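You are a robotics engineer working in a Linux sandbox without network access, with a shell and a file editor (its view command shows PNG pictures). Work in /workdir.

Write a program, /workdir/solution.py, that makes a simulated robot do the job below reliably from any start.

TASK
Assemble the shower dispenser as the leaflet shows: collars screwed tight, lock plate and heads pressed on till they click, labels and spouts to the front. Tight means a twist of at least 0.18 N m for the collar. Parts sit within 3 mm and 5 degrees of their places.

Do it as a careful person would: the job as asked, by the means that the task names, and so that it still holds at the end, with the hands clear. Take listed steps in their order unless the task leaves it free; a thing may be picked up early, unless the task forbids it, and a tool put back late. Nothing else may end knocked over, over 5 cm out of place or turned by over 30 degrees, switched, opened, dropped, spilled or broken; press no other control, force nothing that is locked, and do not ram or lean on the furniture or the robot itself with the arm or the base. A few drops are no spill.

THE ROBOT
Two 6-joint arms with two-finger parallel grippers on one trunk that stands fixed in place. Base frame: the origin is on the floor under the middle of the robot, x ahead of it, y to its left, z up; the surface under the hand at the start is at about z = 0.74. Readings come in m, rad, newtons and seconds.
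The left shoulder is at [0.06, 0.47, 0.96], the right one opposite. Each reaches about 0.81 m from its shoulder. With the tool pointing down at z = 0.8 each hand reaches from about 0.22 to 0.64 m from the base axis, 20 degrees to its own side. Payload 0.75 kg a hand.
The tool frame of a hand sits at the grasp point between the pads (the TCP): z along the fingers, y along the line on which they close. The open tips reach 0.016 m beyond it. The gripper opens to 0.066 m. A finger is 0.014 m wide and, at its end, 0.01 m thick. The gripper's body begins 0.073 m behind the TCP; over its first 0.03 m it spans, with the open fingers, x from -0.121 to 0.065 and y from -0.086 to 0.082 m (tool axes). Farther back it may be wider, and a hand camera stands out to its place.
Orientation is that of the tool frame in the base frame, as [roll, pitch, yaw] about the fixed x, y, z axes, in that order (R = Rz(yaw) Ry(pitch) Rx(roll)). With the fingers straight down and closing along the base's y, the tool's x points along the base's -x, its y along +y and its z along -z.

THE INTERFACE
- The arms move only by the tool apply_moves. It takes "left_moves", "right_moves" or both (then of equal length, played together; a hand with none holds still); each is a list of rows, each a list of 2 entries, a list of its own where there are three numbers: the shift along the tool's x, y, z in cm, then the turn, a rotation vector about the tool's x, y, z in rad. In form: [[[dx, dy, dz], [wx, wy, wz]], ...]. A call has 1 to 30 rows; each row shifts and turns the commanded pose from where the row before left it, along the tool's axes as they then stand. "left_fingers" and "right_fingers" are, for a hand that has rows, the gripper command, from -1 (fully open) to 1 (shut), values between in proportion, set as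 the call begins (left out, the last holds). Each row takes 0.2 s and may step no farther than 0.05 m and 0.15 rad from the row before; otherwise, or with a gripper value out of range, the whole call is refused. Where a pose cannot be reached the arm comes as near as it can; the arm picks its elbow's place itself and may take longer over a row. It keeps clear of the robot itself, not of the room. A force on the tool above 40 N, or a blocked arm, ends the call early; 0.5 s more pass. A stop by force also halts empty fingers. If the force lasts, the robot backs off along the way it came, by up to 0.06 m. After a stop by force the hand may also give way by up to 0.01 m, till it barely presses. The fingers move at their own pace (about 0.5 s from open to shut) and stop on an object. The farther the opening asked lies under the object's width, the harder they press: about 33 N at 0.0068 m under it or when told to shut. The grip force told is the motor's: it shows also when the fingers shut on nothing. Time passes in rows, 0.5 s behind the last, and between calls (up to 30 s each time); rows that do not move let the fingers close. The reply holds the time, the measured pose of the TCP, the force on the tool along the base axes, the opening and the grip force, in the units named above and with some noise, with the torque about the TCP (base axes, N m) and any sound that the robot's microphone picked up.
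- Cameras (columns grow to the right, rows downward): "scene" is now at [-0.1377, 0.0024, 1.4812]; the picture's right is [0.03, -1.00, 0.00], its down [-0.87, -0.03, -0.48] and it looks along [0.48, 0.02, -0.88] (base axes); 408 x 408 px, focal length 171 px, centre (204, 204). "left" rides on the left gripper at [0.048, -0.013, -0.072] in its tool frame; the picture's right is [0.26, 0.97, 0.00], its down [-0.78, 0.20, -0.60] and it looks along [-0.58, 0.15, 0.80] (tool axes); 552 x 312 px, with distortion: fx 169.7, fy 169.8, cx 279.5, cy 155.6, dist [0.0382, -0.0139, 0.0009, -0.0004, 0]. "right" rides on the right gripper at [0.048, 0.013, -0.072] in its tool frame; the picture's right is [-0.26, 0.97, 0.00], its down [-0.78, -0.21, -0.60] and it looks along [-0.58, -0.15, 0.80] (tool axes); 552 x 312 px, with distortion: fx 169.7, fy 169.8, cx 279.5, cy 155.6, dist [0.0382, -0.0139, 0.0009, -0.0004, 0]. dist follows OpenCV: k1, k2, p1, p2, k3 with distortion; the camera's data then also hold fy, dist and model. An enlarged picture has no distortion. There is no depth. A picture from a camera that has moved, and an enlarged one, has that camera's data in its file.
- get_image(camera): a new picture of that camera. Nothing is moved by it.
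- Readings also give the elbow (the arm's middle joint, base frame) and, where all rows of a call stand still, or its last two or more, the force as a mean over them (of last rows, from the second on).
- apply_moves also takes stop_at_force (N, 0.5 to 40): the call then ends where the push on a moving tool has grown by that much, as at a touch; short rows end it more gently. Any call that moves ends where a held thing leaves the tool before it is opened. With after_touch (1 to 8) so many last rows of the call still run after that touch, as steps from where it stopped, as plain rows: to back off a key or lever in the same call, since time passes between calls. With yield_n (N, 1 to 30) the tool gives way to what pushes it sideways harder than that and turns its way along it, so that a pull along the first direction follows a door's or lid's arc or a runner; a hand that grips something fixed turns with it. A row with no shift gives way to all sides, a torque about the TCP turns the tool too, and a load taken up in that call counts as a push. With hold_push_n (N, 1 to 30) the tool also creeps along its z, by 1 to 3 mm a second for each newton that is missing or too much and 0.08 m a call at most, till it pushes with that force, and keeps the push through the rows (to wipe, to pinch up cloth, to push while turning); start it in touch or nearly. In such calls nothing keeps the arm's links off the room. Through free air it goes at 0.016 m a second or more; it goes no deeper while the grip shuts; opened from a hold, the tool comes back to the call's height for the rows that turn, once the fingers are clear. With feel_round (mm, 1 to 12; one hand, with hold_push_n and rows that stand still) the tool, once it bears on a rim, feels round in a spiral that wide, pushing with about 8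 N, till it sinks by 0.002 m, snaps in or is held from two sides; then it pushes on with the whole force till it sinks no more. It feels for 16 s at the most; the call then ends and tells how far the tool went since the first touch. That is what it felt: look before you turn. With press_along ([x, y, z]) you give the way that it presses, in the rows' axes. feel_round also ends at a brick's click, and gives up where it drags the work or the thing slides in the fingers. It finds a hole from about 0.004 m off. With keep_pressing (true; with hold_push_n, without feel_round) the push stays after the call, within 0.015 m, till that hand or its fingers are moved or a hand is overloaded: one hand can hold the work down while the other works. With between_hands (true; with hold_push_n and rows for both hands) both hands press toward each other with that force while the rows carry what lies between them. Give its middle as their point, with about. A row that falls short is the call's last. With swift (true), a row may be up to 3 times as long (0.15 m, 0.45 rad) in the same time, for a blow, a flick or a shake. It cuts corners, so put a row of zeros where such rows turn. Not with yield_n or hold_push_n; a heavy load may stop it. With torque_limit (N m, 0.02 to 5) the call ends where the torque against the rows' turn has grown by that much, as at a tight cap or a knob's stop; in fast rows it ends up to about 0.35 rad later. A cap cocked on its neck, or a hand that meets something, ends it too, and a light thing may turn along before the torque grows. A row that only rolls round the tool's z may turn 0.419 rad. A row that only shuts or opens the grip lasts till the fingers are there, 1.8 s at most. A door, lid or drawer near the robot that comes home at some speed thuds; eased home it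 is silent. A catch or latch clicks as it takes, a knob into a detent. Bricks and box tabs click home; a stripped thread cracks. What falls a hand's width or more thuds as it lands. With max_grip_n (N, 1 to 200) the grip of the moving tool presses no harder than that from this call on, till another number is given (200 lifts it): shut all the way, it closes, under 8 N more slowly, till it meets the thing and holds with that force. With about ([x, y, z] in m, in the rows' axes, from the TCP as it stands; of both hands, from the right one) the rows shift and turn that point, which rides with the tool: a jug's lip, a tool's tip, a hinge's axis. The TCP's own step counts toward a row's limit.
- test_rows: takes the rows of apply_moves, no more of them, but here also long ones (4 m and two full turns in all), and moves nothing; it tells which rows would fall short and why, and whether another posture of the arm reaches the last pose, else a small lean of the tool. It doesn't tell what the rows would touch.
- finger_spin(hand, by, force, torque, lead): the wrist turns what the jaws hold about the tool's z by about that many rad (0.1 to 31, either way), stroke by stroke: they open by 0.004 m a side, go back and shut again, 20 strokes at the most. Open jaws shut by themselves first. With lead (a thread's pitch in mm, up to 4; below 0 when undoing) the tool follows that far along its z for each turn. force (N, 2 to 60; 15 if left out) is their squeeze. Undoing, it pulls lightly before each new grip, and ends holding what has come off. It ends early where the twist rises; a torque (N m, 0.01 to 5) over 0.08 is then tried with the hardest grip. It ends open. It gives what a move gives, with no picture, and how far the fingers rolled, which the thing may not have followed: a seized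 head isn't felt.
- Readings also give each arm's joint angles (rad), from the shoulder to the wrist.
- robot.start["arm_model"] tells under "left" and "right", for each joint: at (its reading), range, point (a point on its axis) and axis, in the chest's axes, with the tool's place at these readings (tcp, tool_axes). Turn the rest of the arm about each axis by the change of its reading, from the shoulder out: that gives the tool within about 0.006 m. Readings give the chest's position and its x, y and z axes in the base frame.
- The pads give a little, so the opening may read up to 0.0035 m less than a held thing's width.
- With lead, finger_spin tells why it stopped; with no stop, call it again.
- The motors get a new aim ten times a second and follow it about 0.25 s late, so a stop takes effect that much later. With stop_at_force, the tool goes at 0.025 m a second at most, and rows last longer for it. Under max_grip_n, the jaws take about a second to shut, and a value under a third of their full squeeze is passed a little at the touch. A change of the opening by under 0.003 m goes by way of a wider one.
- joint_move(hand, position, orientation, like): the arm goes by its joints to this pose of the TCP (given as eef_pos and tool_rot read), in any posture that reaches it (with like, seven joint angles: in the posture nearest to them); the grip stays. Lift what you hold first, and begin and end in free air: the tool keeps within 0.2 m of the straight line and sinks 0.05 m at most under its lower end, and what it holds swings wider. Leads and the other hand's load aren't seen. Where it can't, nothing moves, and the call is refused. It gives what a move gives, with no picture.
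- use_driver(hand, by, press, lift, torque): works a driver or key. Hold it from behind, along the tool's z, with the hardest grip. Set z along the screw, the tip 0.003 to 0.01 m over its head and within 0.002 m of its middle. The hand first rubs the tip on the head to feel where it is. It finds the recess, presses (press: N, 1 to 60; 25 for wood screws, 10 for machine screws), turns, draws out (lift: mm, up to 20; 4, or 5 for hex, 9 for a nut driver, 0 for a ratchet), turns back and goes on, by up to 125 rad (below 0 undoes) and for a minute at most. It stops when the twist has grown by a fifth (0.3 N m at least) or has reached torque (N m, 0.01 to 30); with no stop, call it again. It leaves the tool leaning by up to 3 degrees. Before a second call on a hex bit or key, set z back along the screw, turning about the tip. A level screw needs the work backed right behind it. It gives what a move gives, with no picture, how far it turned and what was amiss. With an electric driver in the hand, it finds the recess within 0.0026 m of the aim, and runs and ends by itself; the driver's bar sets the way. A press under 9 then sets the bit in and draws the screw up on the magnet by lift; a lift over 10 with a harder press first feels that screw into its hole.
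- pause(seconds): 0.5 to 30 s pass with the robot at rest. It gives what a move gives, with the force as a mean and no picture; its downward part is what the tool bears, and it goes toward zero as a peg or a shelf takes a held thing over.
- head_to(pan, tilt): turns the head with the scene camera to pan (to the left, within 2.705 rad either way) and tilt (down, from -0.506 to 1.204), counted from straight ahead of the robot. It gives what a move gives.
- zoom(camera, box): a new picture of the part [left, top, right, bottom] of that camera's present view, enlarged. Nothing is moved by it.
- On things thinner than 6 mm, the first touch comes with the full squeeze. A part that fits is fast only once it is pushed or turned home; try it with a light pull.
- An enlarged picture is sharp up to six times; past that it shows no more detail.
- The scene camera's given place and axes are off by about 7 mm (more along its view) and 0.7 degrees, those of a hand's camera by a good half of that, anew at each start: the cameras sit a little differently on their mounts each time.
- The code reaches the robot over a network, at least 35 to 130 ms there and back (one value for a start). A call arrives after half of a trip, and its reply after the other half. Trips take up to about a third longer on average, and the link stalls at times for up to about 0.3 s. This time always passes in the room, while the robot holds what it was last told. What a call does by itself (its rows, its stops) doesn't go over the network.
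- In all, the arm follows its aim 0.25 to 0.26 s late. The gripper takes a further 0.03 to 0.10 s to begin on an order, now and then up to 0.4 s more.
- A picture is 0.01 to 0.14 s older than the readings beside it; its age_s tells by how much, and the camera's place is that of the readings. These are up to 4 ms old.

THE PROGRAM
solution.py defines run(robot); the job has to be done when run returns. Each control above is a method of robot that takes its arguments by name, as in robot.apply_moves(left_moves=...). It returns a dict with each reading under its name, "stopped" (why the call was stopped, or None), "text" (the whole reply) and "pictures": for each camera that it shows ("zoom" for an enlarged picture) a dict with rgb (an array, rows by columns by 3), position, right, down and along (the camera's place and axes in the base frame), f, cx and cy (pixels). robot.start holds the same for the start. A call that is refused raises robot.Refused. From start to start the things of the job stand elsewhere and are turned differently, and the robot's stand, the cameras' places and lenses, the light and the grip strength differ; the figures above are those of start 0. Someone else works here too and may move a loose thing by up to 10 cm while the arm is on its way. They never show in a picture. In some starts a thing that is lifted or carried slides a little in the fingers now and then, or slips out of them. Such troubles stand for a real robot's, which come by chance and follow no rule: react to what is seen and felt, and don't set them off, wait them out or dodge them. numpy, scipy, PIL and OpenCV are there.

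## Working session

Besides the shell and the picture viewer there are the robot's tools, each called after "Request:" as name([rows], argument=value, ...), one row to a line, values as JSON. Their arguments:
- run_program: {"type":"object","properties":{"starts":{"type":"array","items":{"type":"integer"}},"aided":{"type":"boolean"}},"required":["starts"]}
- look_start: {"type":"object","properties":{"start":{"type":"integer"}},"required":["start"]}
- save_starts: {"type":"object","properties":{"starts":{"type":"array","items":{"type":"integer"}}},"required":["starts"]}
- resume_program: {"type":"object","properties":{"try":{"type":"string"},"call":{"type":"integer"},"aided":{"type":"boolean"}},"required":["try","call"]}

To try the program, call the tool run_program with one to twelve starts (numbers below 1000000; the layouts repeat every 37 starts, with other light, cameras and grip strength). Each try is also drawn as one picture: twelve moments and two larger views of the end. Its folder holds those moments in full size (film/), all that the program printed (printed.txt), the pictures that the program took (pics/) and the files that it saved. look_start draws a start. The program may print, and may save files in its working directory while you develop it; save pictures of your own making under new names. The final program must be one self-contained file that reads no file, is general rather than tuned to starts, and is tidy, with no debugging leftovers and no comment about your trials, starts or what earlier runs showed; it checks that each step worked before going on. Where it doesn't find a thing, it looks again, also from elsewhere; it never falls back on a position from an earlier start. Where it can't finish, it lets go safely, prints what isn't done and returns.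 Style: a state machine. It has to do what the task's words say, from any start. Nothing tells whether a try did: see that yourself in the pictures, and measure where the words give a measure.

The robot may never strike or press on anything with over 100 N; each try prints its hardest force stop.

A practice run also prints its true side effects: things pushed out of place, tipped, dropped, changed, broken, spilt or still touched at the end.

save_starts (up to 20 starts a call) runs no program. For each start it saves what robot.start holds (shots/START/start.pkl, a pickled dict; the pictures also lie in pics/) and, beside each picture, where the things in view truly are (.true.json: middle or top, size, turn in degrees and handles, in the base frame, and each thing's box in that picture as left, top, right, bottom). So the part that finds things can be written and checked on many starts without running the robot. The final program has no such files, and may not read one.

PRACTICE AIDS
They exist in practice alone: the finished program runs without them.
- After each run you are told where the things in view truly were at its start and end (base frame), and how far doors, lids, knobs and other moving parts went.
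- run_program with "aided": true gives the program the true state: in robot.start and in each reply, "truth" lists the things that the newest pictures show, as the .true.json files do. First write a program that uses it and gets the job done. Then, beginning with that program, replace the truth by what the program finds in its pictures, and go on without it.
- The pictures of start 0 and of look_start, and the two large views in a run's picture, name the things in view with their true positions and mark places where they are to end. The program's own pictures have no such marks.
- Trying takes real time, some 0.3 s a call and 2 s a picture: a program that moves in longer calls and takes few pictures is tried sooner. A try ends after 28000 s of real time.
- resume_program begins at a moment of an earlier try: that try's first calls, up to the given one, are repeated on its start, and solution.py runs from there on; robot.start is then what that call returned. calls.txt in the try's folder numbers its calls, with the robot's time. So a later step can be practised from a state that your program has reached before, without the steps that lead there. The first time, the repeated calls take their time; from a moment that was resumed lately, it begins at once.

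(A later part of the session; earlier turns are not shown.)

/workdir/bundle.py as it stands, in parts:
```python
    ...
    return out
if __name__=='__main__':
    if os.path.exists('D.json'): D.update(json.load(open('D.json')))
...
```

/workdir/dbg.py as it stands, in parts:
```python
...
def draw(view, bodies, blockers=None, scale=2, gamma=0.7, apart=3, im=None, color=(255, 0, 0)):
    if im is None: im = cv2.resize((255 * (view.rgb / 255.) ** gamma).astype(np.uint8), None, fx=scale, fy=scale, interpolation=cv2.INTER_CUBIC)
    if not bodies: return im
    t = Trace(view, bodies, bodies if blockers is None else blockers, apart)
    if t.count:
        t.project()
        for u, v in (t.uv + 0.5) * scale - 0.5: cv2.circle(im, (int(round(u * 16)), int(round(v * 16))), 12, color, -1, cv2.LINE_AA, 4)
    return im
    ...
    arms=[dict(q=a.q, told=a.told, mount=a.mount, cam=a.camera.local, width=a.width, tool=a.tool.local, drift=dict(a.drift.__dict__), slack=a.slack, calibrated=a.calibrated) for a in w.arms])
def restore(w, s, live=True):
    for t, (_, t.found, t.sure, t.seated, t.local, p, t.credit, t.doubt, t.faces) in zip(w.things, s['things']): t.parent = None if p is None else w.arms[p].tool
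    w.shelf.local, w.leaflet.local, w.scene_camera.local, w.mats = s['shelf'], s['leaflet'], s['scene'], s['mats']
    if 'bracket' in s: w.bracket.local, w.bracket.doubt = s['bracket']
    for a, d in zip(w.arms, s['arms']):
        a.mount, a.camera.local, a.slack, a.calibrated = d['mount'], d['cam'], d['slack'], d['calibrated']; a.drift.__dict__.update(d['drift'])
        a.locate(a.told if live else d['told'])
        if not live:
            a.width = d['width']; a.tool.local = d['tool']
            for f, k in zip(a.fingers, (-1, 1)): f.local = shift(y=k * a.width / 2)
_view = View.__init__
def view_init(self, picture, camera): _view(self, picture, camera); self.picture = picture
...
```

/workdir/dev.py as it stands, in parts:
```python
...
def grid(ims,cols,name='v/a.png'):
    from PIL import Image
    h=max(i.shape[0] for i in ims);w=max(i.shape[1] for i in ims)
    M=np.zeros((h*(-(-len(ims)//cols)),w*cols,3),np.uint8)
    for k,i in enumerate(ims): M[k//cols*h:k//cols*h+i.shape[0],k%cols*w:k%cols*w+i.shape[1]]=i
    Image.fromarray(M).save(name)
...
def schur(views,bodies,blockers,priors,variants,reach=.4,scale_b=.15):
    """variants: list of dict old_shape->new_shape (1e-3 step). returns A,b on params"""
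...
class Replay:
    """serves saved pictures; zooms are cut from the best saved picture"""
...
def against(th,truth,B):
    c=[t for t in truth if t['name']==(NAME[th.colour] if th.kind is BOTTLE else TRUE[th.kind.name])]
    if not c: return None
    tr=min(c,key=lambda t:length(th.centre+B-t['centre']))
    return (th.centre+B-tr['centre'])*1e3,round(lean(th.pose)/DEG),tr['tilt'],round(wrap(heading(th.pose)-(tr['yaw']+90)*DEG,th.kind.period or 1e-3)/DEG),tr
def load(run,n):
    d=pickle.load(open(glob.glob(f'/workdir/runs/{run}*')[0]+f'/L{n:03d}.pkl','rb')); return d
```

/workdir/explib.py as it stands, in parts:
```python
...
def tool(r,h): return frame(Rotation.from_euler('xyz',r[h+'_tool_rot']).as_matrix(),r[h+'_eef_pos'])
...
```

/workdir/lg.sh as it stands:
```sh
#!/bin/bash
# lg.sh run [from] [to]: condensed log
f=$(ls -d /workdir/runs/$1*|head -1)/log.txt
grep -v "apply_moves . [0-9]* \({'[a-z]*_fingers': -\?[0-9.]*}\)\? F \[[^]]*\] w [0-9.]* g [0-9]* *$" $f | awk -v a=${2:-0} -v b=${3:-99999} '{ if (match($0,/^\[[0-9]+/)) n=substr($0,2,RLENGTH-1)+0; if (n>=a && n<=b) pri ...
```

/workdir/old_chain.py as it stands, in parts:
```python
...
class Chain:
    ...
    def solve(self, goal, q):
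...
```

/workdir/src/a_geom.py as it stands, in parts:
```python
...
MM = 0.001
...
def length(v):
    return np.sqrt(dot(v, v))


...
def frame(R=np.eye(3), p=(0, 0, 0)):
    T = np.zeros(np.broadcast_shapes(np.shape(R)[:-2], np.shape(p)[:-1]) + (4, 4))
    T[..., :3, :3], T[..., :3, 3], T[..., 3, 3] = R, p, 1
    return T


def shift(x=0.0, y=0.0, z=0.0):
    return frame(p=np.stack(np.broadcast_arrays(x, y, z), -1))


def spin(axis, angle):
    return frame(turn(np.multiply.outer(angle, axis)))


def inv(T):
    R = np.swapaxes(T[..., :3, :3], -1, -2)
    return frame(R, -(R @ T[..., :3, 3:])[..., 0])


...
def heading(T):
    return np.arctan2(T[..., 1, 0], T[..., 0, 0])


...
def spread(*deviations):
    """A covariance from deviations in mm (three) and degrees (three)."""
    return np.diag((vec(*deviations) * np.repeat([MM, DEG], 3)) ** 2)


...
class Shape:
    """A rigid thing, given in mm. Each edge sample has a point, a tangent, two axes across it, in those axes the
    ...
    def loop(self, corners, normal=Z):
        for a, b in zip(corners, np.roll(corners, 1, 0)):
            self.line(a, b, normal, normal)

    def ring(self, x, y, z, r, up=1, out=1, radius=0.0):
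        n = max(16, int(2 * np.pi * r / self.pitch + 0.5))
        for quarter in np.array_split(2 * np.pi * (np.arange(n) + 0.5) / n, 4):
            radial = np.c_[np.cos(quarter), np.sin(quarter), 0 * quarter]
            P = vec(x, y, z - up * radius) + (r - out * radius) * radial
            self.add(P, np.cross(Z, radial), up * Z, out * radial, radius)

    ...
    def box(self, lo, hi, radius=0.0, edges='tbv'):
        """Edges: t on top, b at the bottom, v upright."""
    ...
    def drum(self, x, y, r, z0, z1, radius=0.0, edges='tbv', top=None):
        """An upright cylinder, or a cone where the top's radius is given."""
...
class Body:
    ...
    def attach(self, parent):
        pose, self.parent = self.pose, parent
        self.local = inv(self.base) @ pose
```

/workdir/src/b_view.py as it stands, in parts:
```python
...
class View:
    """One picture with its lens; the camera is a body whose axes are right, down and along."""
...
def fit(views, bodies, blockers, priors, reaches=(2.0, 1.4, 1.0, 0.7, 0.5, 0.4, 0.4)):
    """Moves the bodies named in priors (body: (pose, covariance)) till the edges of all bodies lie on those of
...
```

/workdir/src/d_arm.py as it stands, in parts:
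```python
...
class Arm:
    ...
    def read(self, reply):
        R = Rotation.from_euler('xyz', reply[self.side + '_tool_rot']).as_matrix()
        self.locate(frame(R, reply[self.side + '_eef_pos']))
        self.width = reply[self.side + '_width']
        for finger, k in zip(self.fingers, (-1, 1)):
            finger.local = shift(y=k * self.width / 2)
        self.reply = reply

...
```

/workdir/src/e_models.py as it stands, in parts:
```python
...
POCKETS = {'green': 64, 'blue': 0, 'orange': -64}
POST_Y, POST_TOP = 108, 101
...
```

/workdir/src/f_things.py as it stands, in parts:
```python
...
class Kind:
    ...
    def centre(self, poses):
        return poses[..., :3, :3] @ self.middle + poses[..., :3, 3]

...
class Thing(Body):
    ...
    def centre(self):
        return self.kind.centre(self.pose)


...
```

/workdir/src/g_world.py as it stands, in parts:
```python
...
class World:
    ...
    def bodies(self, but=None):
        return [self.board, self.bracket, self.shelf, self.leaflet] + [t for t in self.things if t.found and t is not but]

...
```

```bash
cd /workdir && ./lg.sh 022 | cut -c1-220
```

```text
[2 1034s] LOOK 1 right tool [0.2 -66.8 123.9] moved [0.3 1. 0.1 -0.1 -0.1 -0.1] board 0.71 256 br [0.9 -3. -0.3]
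[2 1034s] collar cr 0.58 c[0.2 -66.4 113.1] yaw 168.5 lean 0.5 TRUE c[-1. -67. 113.] yaw 175.0 tilt 0 err [1.2 0.6 0.1] inhand [0.1 -0.1 18.7 1. -0.3 -57.3]
[2 1034s] orange bottle cr 0.46 c[0.6 -66.5 62.4] yaw -0.6 lean 0.7 TRUE c[0. -67. 61.] yaw -1.0 tilt 0 err [0.6 0.5 1.4] 
[4 1034s] LOOK 2 right tool [0.3 -66.8 123.9] moved [0.1 -0. 0.1 -0. 0. -0. ] board 0.70 258 br [0.9 -3.2 -0.2]
[4 1034s] collar cr 0.58 c[0.2 -66.4 113.2] yaw 168.5 lean 0.7 TRUE c[-1. -67. 113.] yaw 175.0 tilt 0 err [1.2 0.6 0.2] inhand [0.1 -0.1 18.7 1. -0.5 -57.3]
[4 1034s] orange bottle cr 0.46 c[0.5 -66.6 62.3] yaw -0.9 lean 0.3 TRUE c[0. -67. 61.] yaw -1.0 tilt 0 err [0.5 0.4 1.3] 
[9 1047s] LOOK 3 right tool [0.2 -66.7 123.1] moved [0.3 0.2 -0.1 -0. 0.1 0.1] board 0.62 266 br [0.8 -3. -0.3]
[9 1047s] collar cr 0.60 c[0.5 -66.6 113.2] yaw 168.5 lean 0.6 TRUE c[0. -67. 113.] yaw 175.0 tilt 0 err [0.5 0.4 0.2] 
[9 1047s] orange bottle cr 0.47 c[0.5 -66.6 61.7] yaw -0.3 lean 0.1 TRUE c[0. -67. 61.] yaw 0.0 tilt 0 err [0.5 0.4 0.7] 
[9 1047s] settle True [0.4 0.1 1.1 -0.5 0.6 -0. ] -> [0.4 0.1 1.1 -0.5 0.6 -0. ]
[11 1050s] CHECKPOINT stroke
[12 1052s] roll 0.100 q6 -2.503 moved 0.094 mz -0.016 [0.7 -66.5 122.8]
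[16 1058s] roll 0.100 q6 -2.106 moved 0.102 mz -0.080 [-0.2 -66.6 122.8]
[20 1064s] roll 0.100 q6 -1.703 moved 0.108 mz 0.013 [-0.5 -67. 122.6]
[24 1070s] roll 0.100 q6 -1.306 moved 0.104 mz -0.089 [-0.3 -67.7 122.8]
[28 1077s] roll 0.100 q6 -0.911 moved 0.094 mz -0.067 [-0.9 -67.8 122.7]
[32 1083s] roll 0.100 q6 -0.513 moved 0.089 mz -0.015 [-1.1 -67.4 122.6]
[36 1089s] roll 0.100 q6 -0.119 moved 0.094 mz -0.129 [-1. -67.3 122.4]
[37 1091s] roll 0.100 q6 -0.032 moved 0.087 mz -0.199 [-0.7 -67.1 122.5]
[38 1092s] roll 0.100 q6 0.048 moved 0.080 mz -0.391 [-0.6 -67. 122.4]
[40 1092s] LOOK 4 right tool [-0.5 -67. 122.2] moved [0.1 0. -0.1 0. -0.1 -0.2] board 0.70 443 br [0.7 -2.9 -0.4]
[40 1092s] collar cr 0.60 c[-0.4 -67. 112.5] yaw 16.6 lean 1.0 TRUE c[-1. -67. 112.] yaw 29.0 tilt 0 err [0.6 0. 0.5] inhand [0.1 -0.1 17.7 -0.6 0.6 -57.3]
[40 1092s] orange bottle cr 0.61 c[-0. -67.3 61.7] yaw -0.4 lean 0.4 TRUE c[-1. -67. 61.] yaw -2.0 tilt 0 err [1. -0.3 0.7] 
[40 1092s] CHECKPOINT snug
[41 1095s] roll 0.025 q6 0.073 moved 0.024 mz -0.431 [-0.6 -66.8 122. ]
[42 1096s] roll 0.025 q6 0.087 moved 0.013 mz -0.581 [-0.6 -66.9 122. ]
[43 1098s] BRACKET [0. -3. 0.] -1.0
[43 1098s] roll 0.025 q6 0.107 moved 0.021 mz -0.599 [-0.7 -66.9 122. ]
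[44 1100s] roll 0.025 q6 0.136 moved 0.029 mz -0.553 [-0.7 -66.8 121.9]
[45 1101s] roll 0.025 q6 0.150 moved 0.014 mz -0.710 [-0.9 -66.9 121.9]
[46 1103s] BRACKET [0. -4. 0.] -1.0
[46 1103s] roll 0.025 q6 0.174 moved 0.024 mz -0.718 [-1.4 -67. 121.9]
[47 1104s] BRACKET [-1. -4. 0.] -1.0
[47 1104s] roll 0.025 q6 0.196 moved 0.022 mz -0.626 [-1.5 -66.8 121.9]
[48 1106s] roll 0.025 q6 0.220 moved 0.024 mz -0.747 [-2.4 -67. 121.9]
[49 1107s] roll 0.025 q6 0.260 moved 0.040 mz -0.571 [-1.7 -66.9 121.9]
[50 1109s] roll 0.025 q6 0.284 moved 0.024 mz -0.541 [-1.6 -66.9 121.9]
[51 1110s] BRACKET [-2. -4. 0.] -2.0
[51 1110s] roll 0.025 q6 0.310 moved 0.027 mz -0.648 [-2.2 -66.9 121.9]
[52 1112s] roll 0.025 q6 0.337 moved 0.027 mz -0.489 [-2. -66.9 121.9]
[53 1114s] roll 0.025 q6 0.367 moved 0.029 mz -0.490 [-1.7 -66.7 121.9]
[54 1115s] roll 0.025 q6 0.390 moved 0.024 mz -0.631 [-1.9 -66.9 122. ]
[55 1117s] roll 0.025 q6 0.422 moved 0.032 mz -0.499 [-1.3 -66.4 121.7]
[56 1118s] roll 0.025 q6 0.442 moved 0.019 mz -0.550 [-1.7 -66.6 121.8]
[57 1120s] roll 0.025 q6 0.474 moved 0.032 mz -0.468 [-1.6 -66.6 121.9]
[58 1121s] roll 0.025 q6 0.503 moved 0.029 mz -0.416 [-1.4 -66.6 121.9]
[59 1123s] roll 0.025 q6 0.525 moved 0.023 mz -0.391 [-1.3 -66.6 121.9]
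[60 1124s] BRACKET [-3. -4. 0.] -2.0
[60 1124s] roll 0.025 q6 0.556 moved 0.031 mz -0.387 [-1.5 -66.7 121.7]
[61 1126s] roll 0.025 q6 0.611 moved 0.055 mz -0.148 [-0.8 -66.9 122. ]
[62 1128s] roll 0.025 q6 0.633 moved 0.022 mz -0.230 [-0.4 -67. 122. ]
[63 1129s] roll 0.025 q6 0.648 moved 0.015 mz -0.218 [0.1 -67.1 122.2]
[64 1131s] roll 0.025 q6 0.673 moved 0.025 mz -0.209 [0.4 -67.1 122.3]
[65 1132s] roll 0.025 q6 0.698 moved 0.025 mz -0.232 [0.8 -67.3 122.2]
[66 1134s] roll 0.025 q6 0.722 moved 0.024 mz -0.230 [1.3 -67.5 122.2]
[67 1136s] roll 0.025 q6 0.739 moved 0.017 mz -0.200 [1.3 -67.7 122.3]
[68 1137s] roll 0.025 q6 0.758 moved 0.019 mz -0.402 [1.4 -67.8 122.3]
[69 1139s] roll 0.025 q6 0.788 moved 0.030 mz -0.323 [1.7 -67.8 122.3]
[70 1140s] roll 0.025 q6 0.800 moved 0.012 mz -0.434 [1.8 -67.8 122.4]
[71 1142s] roll 0.025 q6 0.824 moved 0.024 mz -0.472 [2.1 -67.7 122.1]
[72 1143s] BRACKET [-3. -4. 0.] -3.0
[72 1143s] roll 0.025 q6 0.852 moved 0.028 mz -0.463 [2.2 -67.8 122.2]
[73 1145s] roll 0.025 q6 0.872 moved 0.020 mz -0.502 [2.3 -67.9 122.1]
[74 1146s] BRACKET [-8. -5. 0.] -5.0
[74 1146s] apply_moves r 5 F [-1.6 -1.8 -1.6] w 0.3 g 20 stopped in row 4 (right hand): the held thing left the tool; the commanded pose is now the measured one stopped in row 4 (right hand): the held thing left the tool
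[77 1151s] roll 0.025 q6 0.996 moved 0.020 mz -0.039 [3.3 -68.7 121.4]
[81 1157s] roll 0.025 q6 1.113 moved 0.037 mz 0.009 [3.1 -69.6 121.6]
[85 1163s] roll 0.025 q6 1.209 moved 0.024 mz -0.075 [3.6 -69.1 121.8]
[89 1170s] roll 0.025 q6 1.312 moved 0.036 mz 0.027 [4. -68.8 122. ]
[92 1171s] LOOK 5 right tool [4.7 -68.5 122.7] moved [1. 0.3 0.7 0.1 0.2 -0.1] board 0.49 297 br [0.6 -3.1 -0.5]
[92 1171s] collar cr 0.07 c[7. -71.1 116. ] yaw -57.4 lean 5.8 TRUE c[-19. -69. 113.] yaw 18.0 tilt 4 err [26. -2.1 3. ] inhand [-2.5 -1.4 14.6 -5.5 0.3 -57. ]
[92 1171s] orange bottle cr 0.11 c[4.7 -68.3 62.3] yaw 1.7 lean 2.0 TRUE c[-16. -69. 62.] yaw -5.0 tilt 4 err [20.7 0.7 0.3] 
```

View /workdir/runs/022_start1/film.png

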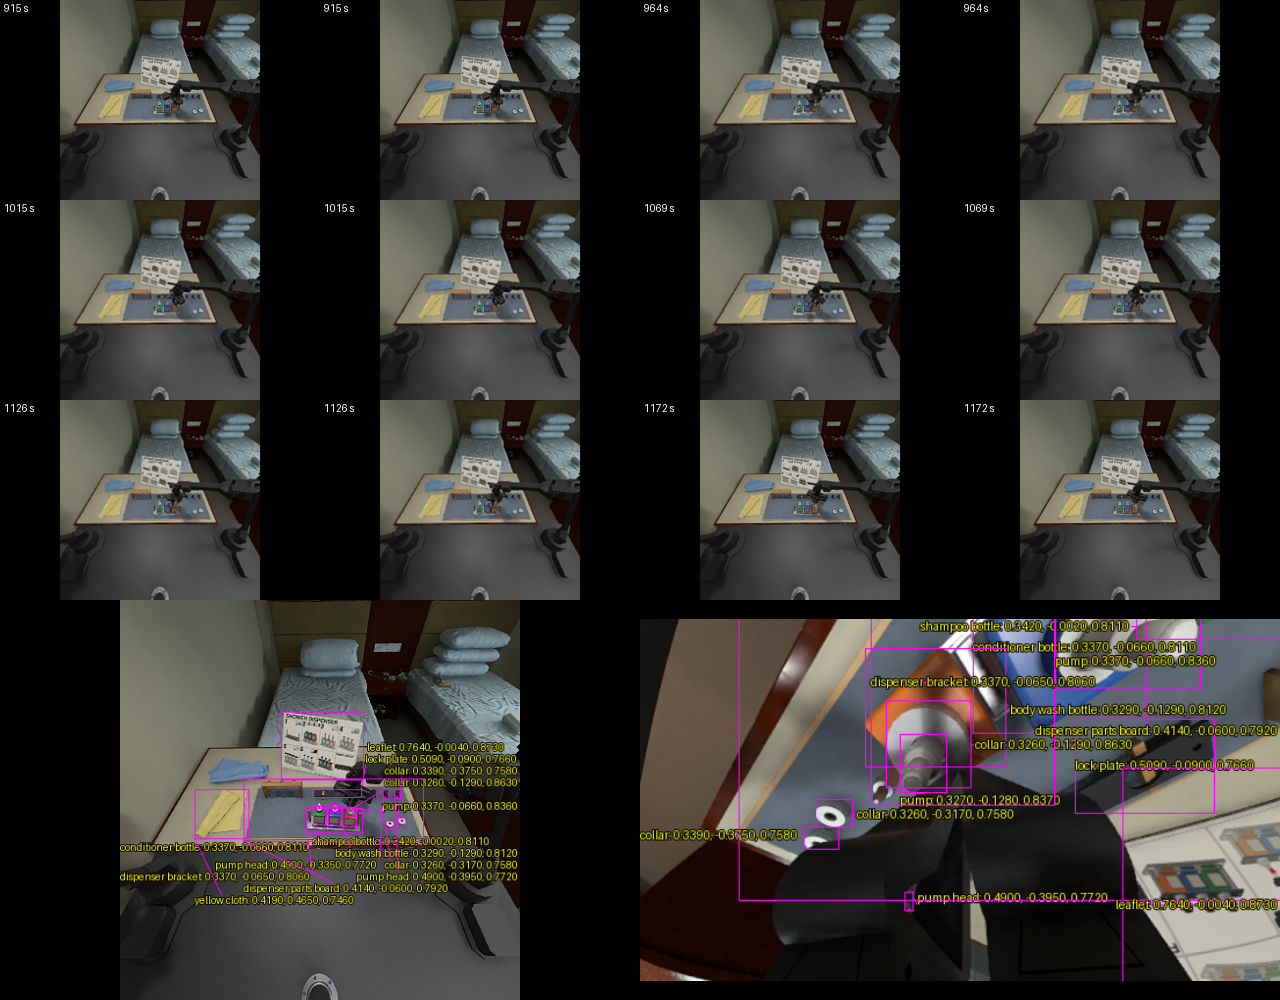

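```bash
cd /workdir && ls runs/022_start1/film v | head -60; ls pics | head; cat shots/1/pics/000_scene.true.json | head -c 1500
```

```text
runs/022_start1/film:
00_915s.png
01_915s.png
02_964s.png
03_964s.png
04_1015s.png
05_1015s.png
06_1069s.png
07_1069s.png
08_1126s.png
09_1126s.png
10_1172s.png
11_1172s.png

v:
a.png
b.png
c.png
t10.png
t11.png
t13.png
t14.png
t16.png
t17.png
t19.png
t21.png
t23.png
t24.png
t26.png
t28.png
t30.png
t32.png
t34.png
t36.png
t37.png
t39.png
t41.png
t43.png
t7.png
t9.png
{"time_s": 0.0, "things": [{"name": "shampoo bottle", "centre": [0.329, 0.112, 0.803], "size": [0.05, 0.05, 0.106], "yaw": 126.0, "tilt": 0, "foot_top_z": [0.75, 0.856], "box": [170, 228, 188, 253]}, {"name": "pump", "centre": [0.515, 0.24, 0.816], "size": [0.023, 0.023, 0.12], "yaw": -90.0, "tilt": 0, "foot_top_z": [0.756, 0.876], "box": [153, 196, 159, 213]}, {"name": "conditioner bottle", "centre": [0.44, 0.076, 0.803], "size": [0.05, 0.05, 0.106], "yaw": 80.0, "tilt": 0, "foot_top_z": [0.75, 0.856], "box": [182, 209, 196, 230]}, {"name": "pump", "centre": [0.515, 0.18, 0.816], "size": [0.023, 0.023, 0.12], "yaw": -90.0, "tilt": 0, "foot_top_z": [0.756, 0.876]}, {"name": "body wash bottle", "centre": [0.267, 0.232, 0.803], "size": [0.05, 0.05, 0.106], "yaw": 12.0, "tilt": 0, "foot_top_z": [0.75, 0.856], "box": [139, 242, 157, 265]}, {"name": "pump", "centre": [0.515, 0.12, 0.816], "size": [0.023, 0.023, 0.12], "yaw": -90.0, "tilt": 0, "foot_top_z": [0.756, 0.876]}, {"name": "collar", "centre": [0.34, -0.255, 0.758], "size": [0.032, 0.03, 0.016], "yaw": -90.0, "tilt": 0, "foot_top_z": [0.75, 0.766], "box": [259, 240, 267, 248]}, {"name": "pump head", "centre": [0.491, -0.275, 0.772], "size": [0.025, 0.053, 0.021], "yaw": -90.0, "tilt": 0, "foot_top_z": [0.762, 0.783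], "box": [259, 210, 264, 219]}, {"name": "collar", "centre": [0.327, -0.317, 0.758], "size": [0.032, 0.03, 0.016], "yaw": 38.0, "tilt": 0, "foot_top_z": [0.75, 0.766], "box": [274, 242, 282, 250]}, {"name": "pum
```

```bash
cd /workdir && cat > ov.py <<'EOF'
# ov.py run:n:pic ... -> overlays with current models (refit)
exec(open('dev.py').read())
import re
src=open('dbg.py').read()
exec(src[src.index('def restore'):src.index('_view = View')])
ST=pickle.load(open('shots/1/start.pkl','rb'))
def scene(run,n):
    d=load(run,n); w=World(Replay(ST,d['pics'])); restore(w,d['after'],False)
    arm=w.arms[d['side']=='right']; views=[View(p,arm.camera) for p in d['pics']]
    return d,w,arm,views
if __name__=='__main__':
    ims=[]
    for a in sys.argv[1:]:
        run,n,k=a.split(':'); d,w,arm,views=scene(run,int(n)); v=views[int(k)]
        bl=[b for b in w.bodies()+arm.fingers if b is not w.leaflet]
        ims+= [draw(v,[],scale=1.7),draw(v,bl,bl,scale=1.7,apart=5)]
    grid(ims,2)
EOF
python ov.py 021:8:1 021:8:0 017:5:1 ; ./lg.sh 017 | grep LOOK | head -30 | cut -c1-60
```

```text
[260 416s] LOOK 1 left tool [170.3 303.6 152.2] moved [-0.3 
[264 419s] LOOK 2 left tool [169.1 299.9 130.4] moved [0.2 -
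[274 437s] LOOK 3 left tool [1.4 65.5 242.1] moved [-0.1 1.8
[284 443s] LOOK 4 left tool [2.4 61.9 246.5] moved [-0.2 -0.
[291 448s] LOOK 5 left tool [1.2 62. 246.5] moved [-0.2 -0.4
[294 449s] LOOK 6 left tool [1.8 60.9 245.1] moved [0.1 -0.5
[297 451s] LOOK 7 left tool [1.5 61. 230.2] moved [0. -0.7 -
[301 453s] LOOK 8 left tool [1.3 60.8 231.4] moved [0.3 -0.4
[304 454s] LOOK 9 left tool [1.5 60.7 232.1] moved [0.2 -0.3
[308 457s] LOOK 10 left tool [2. 60.9 232.1] moved [0.1 -0.3
[319 466s] LOOK 11 left tool [0.6 59.1 185.4] moved [-0.4 -0
[327 472s] LOOK 12 left tool [1.5 60.6 180.8] moved [0.1 0.1
[331 474s] LOOK 13 left tool [0.6 59.9 183.7] moved [-0.2 -0
[334 476s] LOOK 14 left tool [1.1 59.7 144.8] moved [-0.1 -0
[337 478s] LOOK 15 left tool [1.8 60.6 135.5] moved [0.4 -0.
[341 482s] LOOK 16 left tool [0.9 58.6 179.6] moved [0.4 -0.
[345 494s] LOOK 17 left tool [176.9 257. 155.8] moved [0.8 0
[349 497s] LOOK 18 left tool [172.1 246.6 127.9] moved [0.7 
[357 514s] LOOK 19 left tool [1.3 -2.2 243.7] moved [-0.3 0.
[367 521s] LOOK 20 left tool [0.7 0.4 243. ] moved [0. 0.2 -
[377 528s] LOOK 21 left tool [0.9 1.2 242. ] moved [0.2 0.2 
[387 535s] LOOK 22 left tool [0.8 -1.2 241.6] moved [0.4 0.4
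[390 537s] LOOK 23 left tool [-0.6 -0.6 229.3] moved [-0.1 0
[394 539s] LOOK 24 left tool [0.1 -0.4 226.4] moved [0.3 0.2
[398 542s] LOOK 25 left tool [0.2 0.3 226.3] moved [0.4 0.2 
[408 549s] LOOK 26 left tool [0.1 0.6 228.4] moved [0.1 0.4 
[419 558s] LOOK 27 left tool [1.3 -1.1 180.6] moved [0.3 0.1
[429 565s] LOOK 28 left tool [-0.3 0.5 178.5] moved [0.2 0.1
[438 571s] LOOK 29 left tool [-0.1 0.1 180.8] moved [0.1 0.2
[441 573s] LOOK 30 left tool [0.2 -1. 140.7] moved [0.5 0.2 
```

View /workdir/v/a.png

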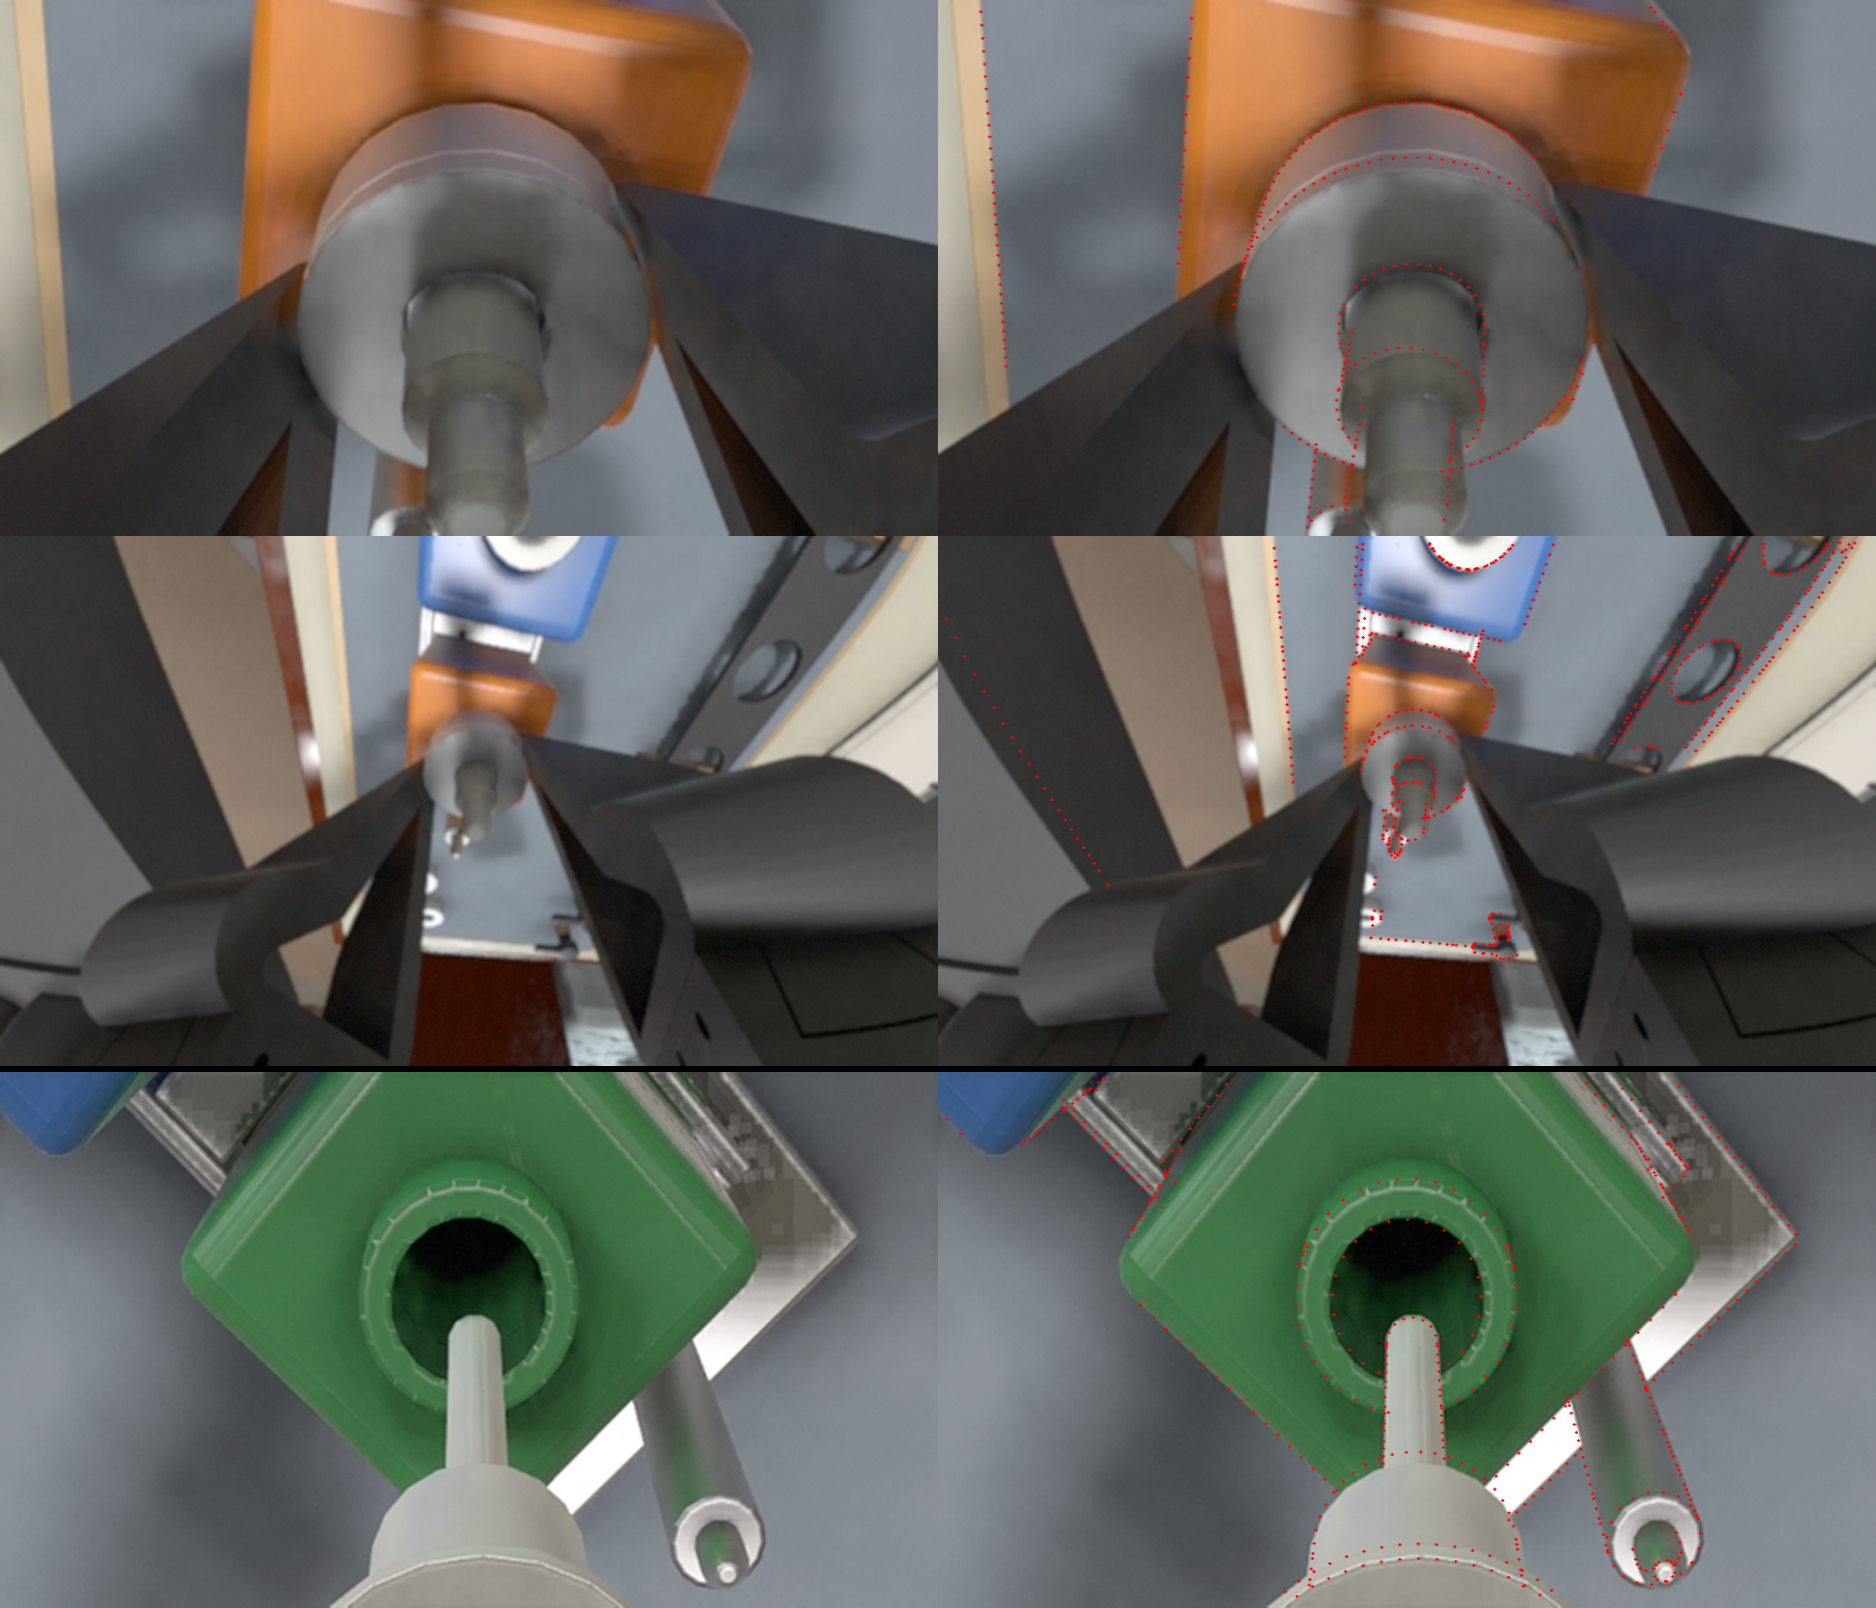

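```bash
cd /workdir && cat > shp.py <<'EOF'
exec(open('ov.py').read().split("if __name__")[0])
P0=dict(bw=25,bs=92.4,br=4.5,bn=11.9,bt=105.7,bb=8.05,bz=0.,
 pf=11.55,pt=2.2,ps=6,pst=19.3,pr=3.7,pb=7.3,pl=30,pu=2.5,
 cr=15.8,cw=14,ct=15,ch=6.6,
 kx=35,ky=120,kz=6.8,wx=28.9,wy=94,wz=31.5,ix=25.7,iy=25.6,kr=5.9,kt=101,kp=2.85,kq=1.3,
 lx=23,ly=119,lh=17,lp=3.1, hr=12.3,hz=9.7,hb=7.6,hw=4,h0=13.1,h1=20)
def mk(p,which):
    globals().update({'_'+k:v for k,v in p.items()})
    if which=='b':
        s=Shape(2.0); s.box((-_bw,-_bw,_bz),(_bw,_bw,_bs),radius=_br); s.drum(0,0,_bn,_bs,_bt,edges='tv'); s.ring(0,0,106,_bb,out=-1)
    if which=='p':
        s=Shape(1.0); s.drum(0,0,_pf,0,_pt,edges='tb'); s.drum(0,0,_ps,_pt,_pst,edges='tv'); s.drum(0,0,_pr,_pst,32,edges='tv',radius=.7); s.drum(0,0,_pb,-_pl,0,edges='bv'); s.drum(0,0,_pu,-88,-_pl,edges='bv')
    if which=='c':
        s=Shape(1.0); s.drum(0,0,_cr,0,_cw); s.drum(0,0,_ct,_cw,16,edges='t'); s.ring(0,0,16,_ch,out=-1)
    if which in 'kwi':
        s=Shape(2.0); s.box((-_kx,-_ky,0),(_kx,_ky,_kz),edges='t'); s.box((-_wx,-_wy,_kz),(_wx,_wy,_wz),edges='tv')
        for y in POCKETS.values(): s.loop([(-_ix,y-_iy,_wz),(_ix,y-_iy,_wz),(_ix,y+_iy,_wz),(-_ix,y+_iy,_wz)])
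        for y in (-POST_Y,POST_Y):
            s.drum(0,y,_kr,_kz,_kt,edges='tv'); s.drum(0,y,_kp,_kt,108,edges='v'); s.drum(0,y,_kp,108,112,top=_kq,edges='tv')
    if which=='l':
        s=Shape(1.5); s.box((-_lx,-_ly,0),(_lx,_ly,5))
        for y,r in [(y,_lh) for y in POCKETS.values()]+[(-POST_Y,_lp),(POST_Y,_lp)]: s.ring(0,y,5,r,out=-1)
    if which=='h':
        s=Shape(1.0); s.drum(0,0,_hr,_hz,21,radius=1.4); s.drum(0,0,_hb,0,_hz,edges='bv'); s.box((-40,-_hw,_h0),(-10,_hw,_h1),radius=.8)
    return s
grp=lambda k:'k' if k[0] in 'kwi' else k[0]
KIND={'bottle':'b','pump':'p','collar':'c','plate':'l','head':'h'}
looks=[]
for run in sys.argv[1].split(','):
    fs=sorted(glob.glob(f'runs/{run}*/L*.pkl')); looks+=[(run,int(f[-7:-4])) for f in fs]
looks=looks[::int(sys.argv[2])]
p=dict(P0)
if os.path.exists('SH.pkl'): p.update(pickle.load(open('SH.pkl','rb')))
for it in range(int(sys.argv[3])):
    base={g:mk(p,g) for g in 'bpcklh'}; names=list(p); variants=[]
    for k in names:
        for e in (.01,):
            v=mk(dict(p,**{k:p[k]+e}),grp(k)); assert len(v.table)==len(base[grp(k)].table),k
        variants.append({base[grp(k)]:v})
    A=np.eye(len(p))/1.0**2; b=np.array([P0[k]-p[k] for k in names])*1.0
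    for run,n in looks:
        d,w,arm,views=scene(run,n)
        if d['B'] is None: continue
        w.bracket.shape=base['k']; priors={arm.tool:(arm.tool.local,spread(3,3,3,1,1,1))}; bodies=[w.board,w.bracket]
        priors[w.bracket]=w.bracket.local,spread(2,2,.01,.01,.01,1)
        for t in w.things:
            t.shape=base[KIND[t.kind.name]]; t.attach(None); r=against(t,d['truth'],d['B'])
            if t.found and r is not None and length(r[0])<4:
                bodies.append(t); T=frame(p=-r[0]*MM)@t.local; s=.4 if r[2]==0 else 1.5
                if r[2]==0: c=t.kind.centre(T); T=frame(p=c)@spin(Z,heading(T))@shift(*-t.kind.middle)
                priors[t]=T,spread(.6,.6,.3,s,s,2)
        bl=[w.board,w.bracket]+[t for t in w.things if t.found]+arm.fingers
        fit(views,bodies,bl,priors,(1,.7,.5,.4))
        a_,b_=schur(views,bodies,bl,priors,variants); A+=a_; b+=b_
    st=np.linalg.solve(A,b); sd=np.sqrt(np.diag(np.linalg.inv(A)))
    for k,x in zip(names,st): p[k]=round(p[k]+x,3)+1e-4
    print(it,' '.join('%s %.2f(%+.2f,%.2f)'%(k,p[k],p[k]-P0[k],s) for k,s in zip(names,sd)),flush=True)
    pickle.dump(p,open('SH.pkl','wb'))
EOF
time python shp.py 015,017,018,019,021,022 2 3
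```

```text
Traceback (most recent call last):
  File "/workdir/shp.py", line 38, in <module>
    v=mk(dict(p,**{k:p[k]+e}),grp(k)); assert len(v.table)==len(base[grp(k)].table),k
                                              ^^^^^^^^^^^^^^^^^^^^^^^^^^^^^^^^^^^^^
AssertionError: br

real	0m1.281s
user	0m1.256s
sys	0m0.163s
```

```bash
cd /workdir && python - <<'EOF'
s=open('shp.py').read()
s=s.replace("""        for e in (.01,):
            v=mk(dict(p,**{k:p[k]+e}),grp(k)); assert len(v.table)==len(base[grp(k)].table),k
""","""        for e in (.01,-.01):
            v=mk(dict(p,**{k:p[k]+e}),grp(k)); sg[k]=np.sign(e)
            if len(v.table)==len(base[grp(k)].table): break
""").replace("variants=[]","variants=[]; sg={}").replace("A+=a_; b+=b_","g=np.array([sg[k] for k in names]); A+=a_*np.outer(g,g); b+=b_*g")
open('shp.py','w').write(s)
EOF
time python shp.py 015,017,018,019,021,022 2 3
```

```text
0 bw 25.03(+0.03,0.03) bs 92.30(-0.10,0.07) br 4.31(-0.19,0.16) bn 11.96(+0.06,0.01) bt 105.86(+0.16,0.03) bb 8.27(+0.22,0.01) bz 0.00(+0.00,0.19) pf 11.48(-0.07,0.02) pt 2.14(-0.06,0.04) ps 5.97(-0.03,0.01) pst 19.27(-0.03,0.04) pr 3.65(-0.05,0.02) pb 7.34(+0.04,0.03) pl 29.52(-0.48,0.18) pu 2.49(-0.01,0.02) cr 16.07(+0.27,0.02) cw 14.65(+0.65,0.05) ct 15.55(+0.55,0.02) ch 6.70(+0.10,0.02) kx 34.65(-0.35,0.03) ky 119.71(-0.29,0.06) kz 7.19(+0.39,0.13) wx 28.80(-0.10,0.02) wy 93.79(-0.21,0.04) wz 31.63(+0.13,0.09) ix 25.82(+0.12,0.02) iy 25.70(+0.10,0.02) kr 5.85(-0.05,0.01) kt 101.02(+0.02,0.05) kp 2.90(+0.05,0.02) kq 1.30(-0.00,0.02) lx 22.97(-0.03,0.03) ly 118.90(-0.10,0.05) lh 17.09(+0.09,0.02) lp 3.21(+0.11,0.04) hr 12.06(-0.24,0.06) hz 9.40(-0.30,0.12) hb 7.76(+0.16,0.08) hw 3.90(-0.10,0.09) h0 13.41(+0.31,0.16) h1 20.08(+0.08,0.16)
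1 bw 25.03(+0.03,0.03) bs 92.19(-0.21,0.07) br 4.09(-0.41,0.16) bn 11.99(+0.09,0.01) bt 105.96(+0.26,0.03) bb 8.37(+0.32,0.01) bz 0.10(+0.10,0.19) pf 11.45(-0.10,0.02) pt 2.12(-0.08,0.04) ps 5.95(-0.05,0.01) pst 19.25(-0.05,0.04) pr 3.63(-0.07,0.02) pb 7.35(+0.05,0.03) pl 29.08(-0.92,0.17) pu 2.48(-0.02,0.02) cr 16.08(+0.28,0.02) cw 15.40(+1.40,0.04) ct 15.81(+0.81,0.02) ch 6.72(+0.12,0.02) kx 34.36(-0.64,0.03) ky 119.49(-0.51,0.06) kz 7.51(+0.71,0.13) wx 28.73(-0.17,0.02) wy 93.67(-0.33,0.04) wz 31.72(+0.22,0.08) ix 25.90(+0.20,0.02) iy 25.79(+0.19,0.02) kr 5.84(-0.06,0.01) kt 101.04(+0.04,0.05) kp 2.92(+0.07,0.02) kq 1.29(-0.01,0.02) lx 22.96(-0.04,0.03) ly 118.88(-0.12,0.05) lh 17.12(+0.12,0.02) lp 3.25(+0.15,0.04) hr 11.93(-0.37,0.05) hz 9.19(-0.51,0.12) hb 7.81(+0.21,0.08) hw 3.90(-0.10,0.09) h0 13.58(+0.48,0.15) h1 20.07(+0.07,0.16)
2 bw 25.01(+0.01,0.03) bs 92.12(-0.28,0.07) br 3.94(-0.56,0.15) bn 12.00(+0.10,0.01) bt 106.03(+0.33,0.03) bb 8.39(+0.34,0.01) bz 0.15(+0.15,0.19) pf 11.45(-0.10,0.02) pt 2.12(-0.08,0.04) ps 5.94(-0.06,0.01) pst 19.24(-0.06,0.04) pr 3.62(-0.08,0.02) pb 7.38(+0.08,0.03) pl 28.60(-1.40,0.16) pu 2.48(-0.02,0.02) cr 16.02(+0.22,0.02) cw 15.84(+1.84,0.04) ct 15.92(+0.92,0.02) ch 6.72(+0.12,0.02) kx 34.23(-0.77,0.03) ky 119.40(-0.60,0.05) kz 7.66(+0.86,0.12) wx 28.67(-0.23,0.02) wy 93.62(-0.38,0.04) wz 31.74(+0.24,0.08) ix 25.95(+0.25,0.02) iy 25.86(+0.26,0.02) kr 5.82(-0.08,0.01) kt 101.04(+0.04,0.05) kp 2.93(+0.08,0.02) kq 1.29(-0.01,0.02) lx 22.96(-0.04,0.03) ly 118.88(-0.12,0.05) lh 17.14(+0.14,0.02) lp 3.27(+0.17,0.04) hr 11.82(-0.48,0.05) hz 9.07(-0.63,0.12) hb 7.84(+0.24,0.07) hw 3.93(-0.07,0.09) h0 13.64(+0.54,0.15) h1 20.00(-0.00,0.16)
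real	1m49.352s
user	3m4.243s
sys	0m0.576s
```

```bash
cd /workdir && ./lg.sh 018 | grep -A1 LOOK | grep -v "^--" | cut -c1-120 | head -24;  python ov.py 018:2:1 018:3:1 018:6:1
```

```text
[549 700s] LOOK 1 right tool [0.8 -204. 57.4] moved [1. -0.5 -2.3 0.4 1. -0.2] board 0.84 106 br [1. -2.9 0.6]
[549 700s] collar cr 0.93 c[-4.4 -197.2 7.6] yaw 0.0 lean 1.4 TRUE c[-5. -195. 8.] yaw 0.0 tilt 0 err [0.6 -2.2 -0.4] 
[553 703s] LOOK 2 right tool [-3.1 -194.8 33.4] moved [0.1 0.4 -0.6 -0.1 0. -0. ] board 0.89 97 br [1.1 -2.9 0.6]
[553 703s] collar cr 0.94 c[-4.4 -196.9 7.6] yaw 0.0 lean 0.7 TRUE c[-5. -195. 8.] yaw 0.0 tilt 0 err [0.6 -1.9 -0.4] 
[562 722s] LOOK 3 right tool [2.9 -62.4 178.7] moved [0.7 0.9 0.2 -0.1 0.1 0. ] board 0.72 531 br [1.5 -2.7 0.2]
[562 722s] collar cr 0.59 c[3.7 -62.9 168.1] yaw -105.2 lean 1.5 TRUE c[3. -63. 167.] yaw -105.0 tilt 1 err [0.7 0.1 1.1
[568 726s] LOOK 4 right tool [2.3 -66.3 175.7] moved [0.6 0.2 0.2 0.1 0. -0. ] board 0.70 529 br [1.6 -2.8 0.1]
[568 726s] collar cr 0.55 c[3. -66.6 165.2] yaw -104.6 lean 0.5 TRUE c[2. -67. 164.] yaw -105.0 tilt 0 err [1. 0.4 1.2] 
[575 731s] LOOK 5 right tool [1.5 -65.9 176.2] moved [0.3 0.3 0.4 0.1 -0. -0. ] board 0.70 536 br [1.6 -2.8 0.1]
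[575 731s] collar cr 0.58 c[2.1 -66.2 165.8] yaw -105.0 lean 0.2 TRUE c[1. -66. 164.] yaw -105.0 tilt 1 err [1.1 -0.2 1.
[578 733s] LOOK 6 right tool [0.8 -68.1 141.8] moved [-0.5 0.3 -0.6 0.1 -0.2 -0.1] board 0.69 534 br [1.4 -2.6 -0. ]
[578 733s] collar cr 0.61 c[1.5 -68.5 131.5] yaw -105.6 lean 0.4 TRUE c[2. -69. 131.] yaw -106.0 tilt 0 err [-0.5 0.5 0.
[583 736s] LOOK 7 right tool [0.8 -65.5 144.4] moved [0. 0.4 -0.1 0.1 -0. -0. ] board 0.68 511 br [1.4 -2.4 -0. ]
[583 736s] collar cr 0.62 c[1.5 -65.9 134.2] yaw -105.1 lean 0.1 TRUE c[2. -66. 134.] yaw -105.0 tilt 0 err [-0.5 0.1 0.
[593 743s] LOOK 8 right tool [0.4 -65.8 143.7] moved [-0. 0.3 -0.1 0.1 0.1 -0. ] board 0.68 523 br [1.3 -2.2 -0.1]
[593 743s] collar cr 0.62 c[1.1 -66.1 133.3] yaw -104.8 lean 0.2 TRUE c[1. -66. 133.] yaw -105.0 tilt 1 err [0.1 -0.1 0.
[603 750s] LOOK 9 right tool [0.5 -67.5 143.6] moved [-0.2 0. -0.2 -0. -0.1 0. ] board 0.68 491 br [1.4 -2.2 -0.1]
[603 750s] collar cr 0.61 c[1.1 -67.8 133.3] yaw -104.7 lean 0.4 TRUE c[2. -68. 132.] yaw -105.0 tilt 1 err [-0.9 0.2 1.
[608 754s] LOOK 10 right tool [4. -66.3 138.2] moved [-0.2 -0.2 -0.2 0.1 -0.1 -0.1] board 0.68 539 br [1.2 -2.5 0. ]
[608 754s] collar cr 0.61 c[4.7 -66.7 127.9] yaw -105.1 lean 0.3 TRUE c[5. -67. 127.] yaw -105.0 tilt 1 err [-0.3 0.3 0.
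[611 755s] LOOK 11 right tool [3.9 -65.9 133.8] moved [-0.5 0.2 -0.1 0. -0.1 -0. ] board 0.71 485 br [0.8 -2.4 -0. ]
[611 755s] collar cr 0.62 c[4.5 -66.1 123.3] yaw -104.9 lean 0.5 TRUE c[5. -66. 123.] yaw -105.0 tilt 1 err [-0.5 -0.1 0
[614 757s] LOOK 12 right tool [4. -64.9 132.3] moved [-0.4 -0.1 0. 0.1 -0.2 -0. ] board 0.70 490 br [0.9 -2.6 -0.1]
[614 757s] collar cr 0.60 c[4.5 -65. 122. ] yaw -105.0 lean 0.6 TRUE c[5. -65. 122.] yaw -105.0 tilt 1 err [-0.5 -0. -0.
```

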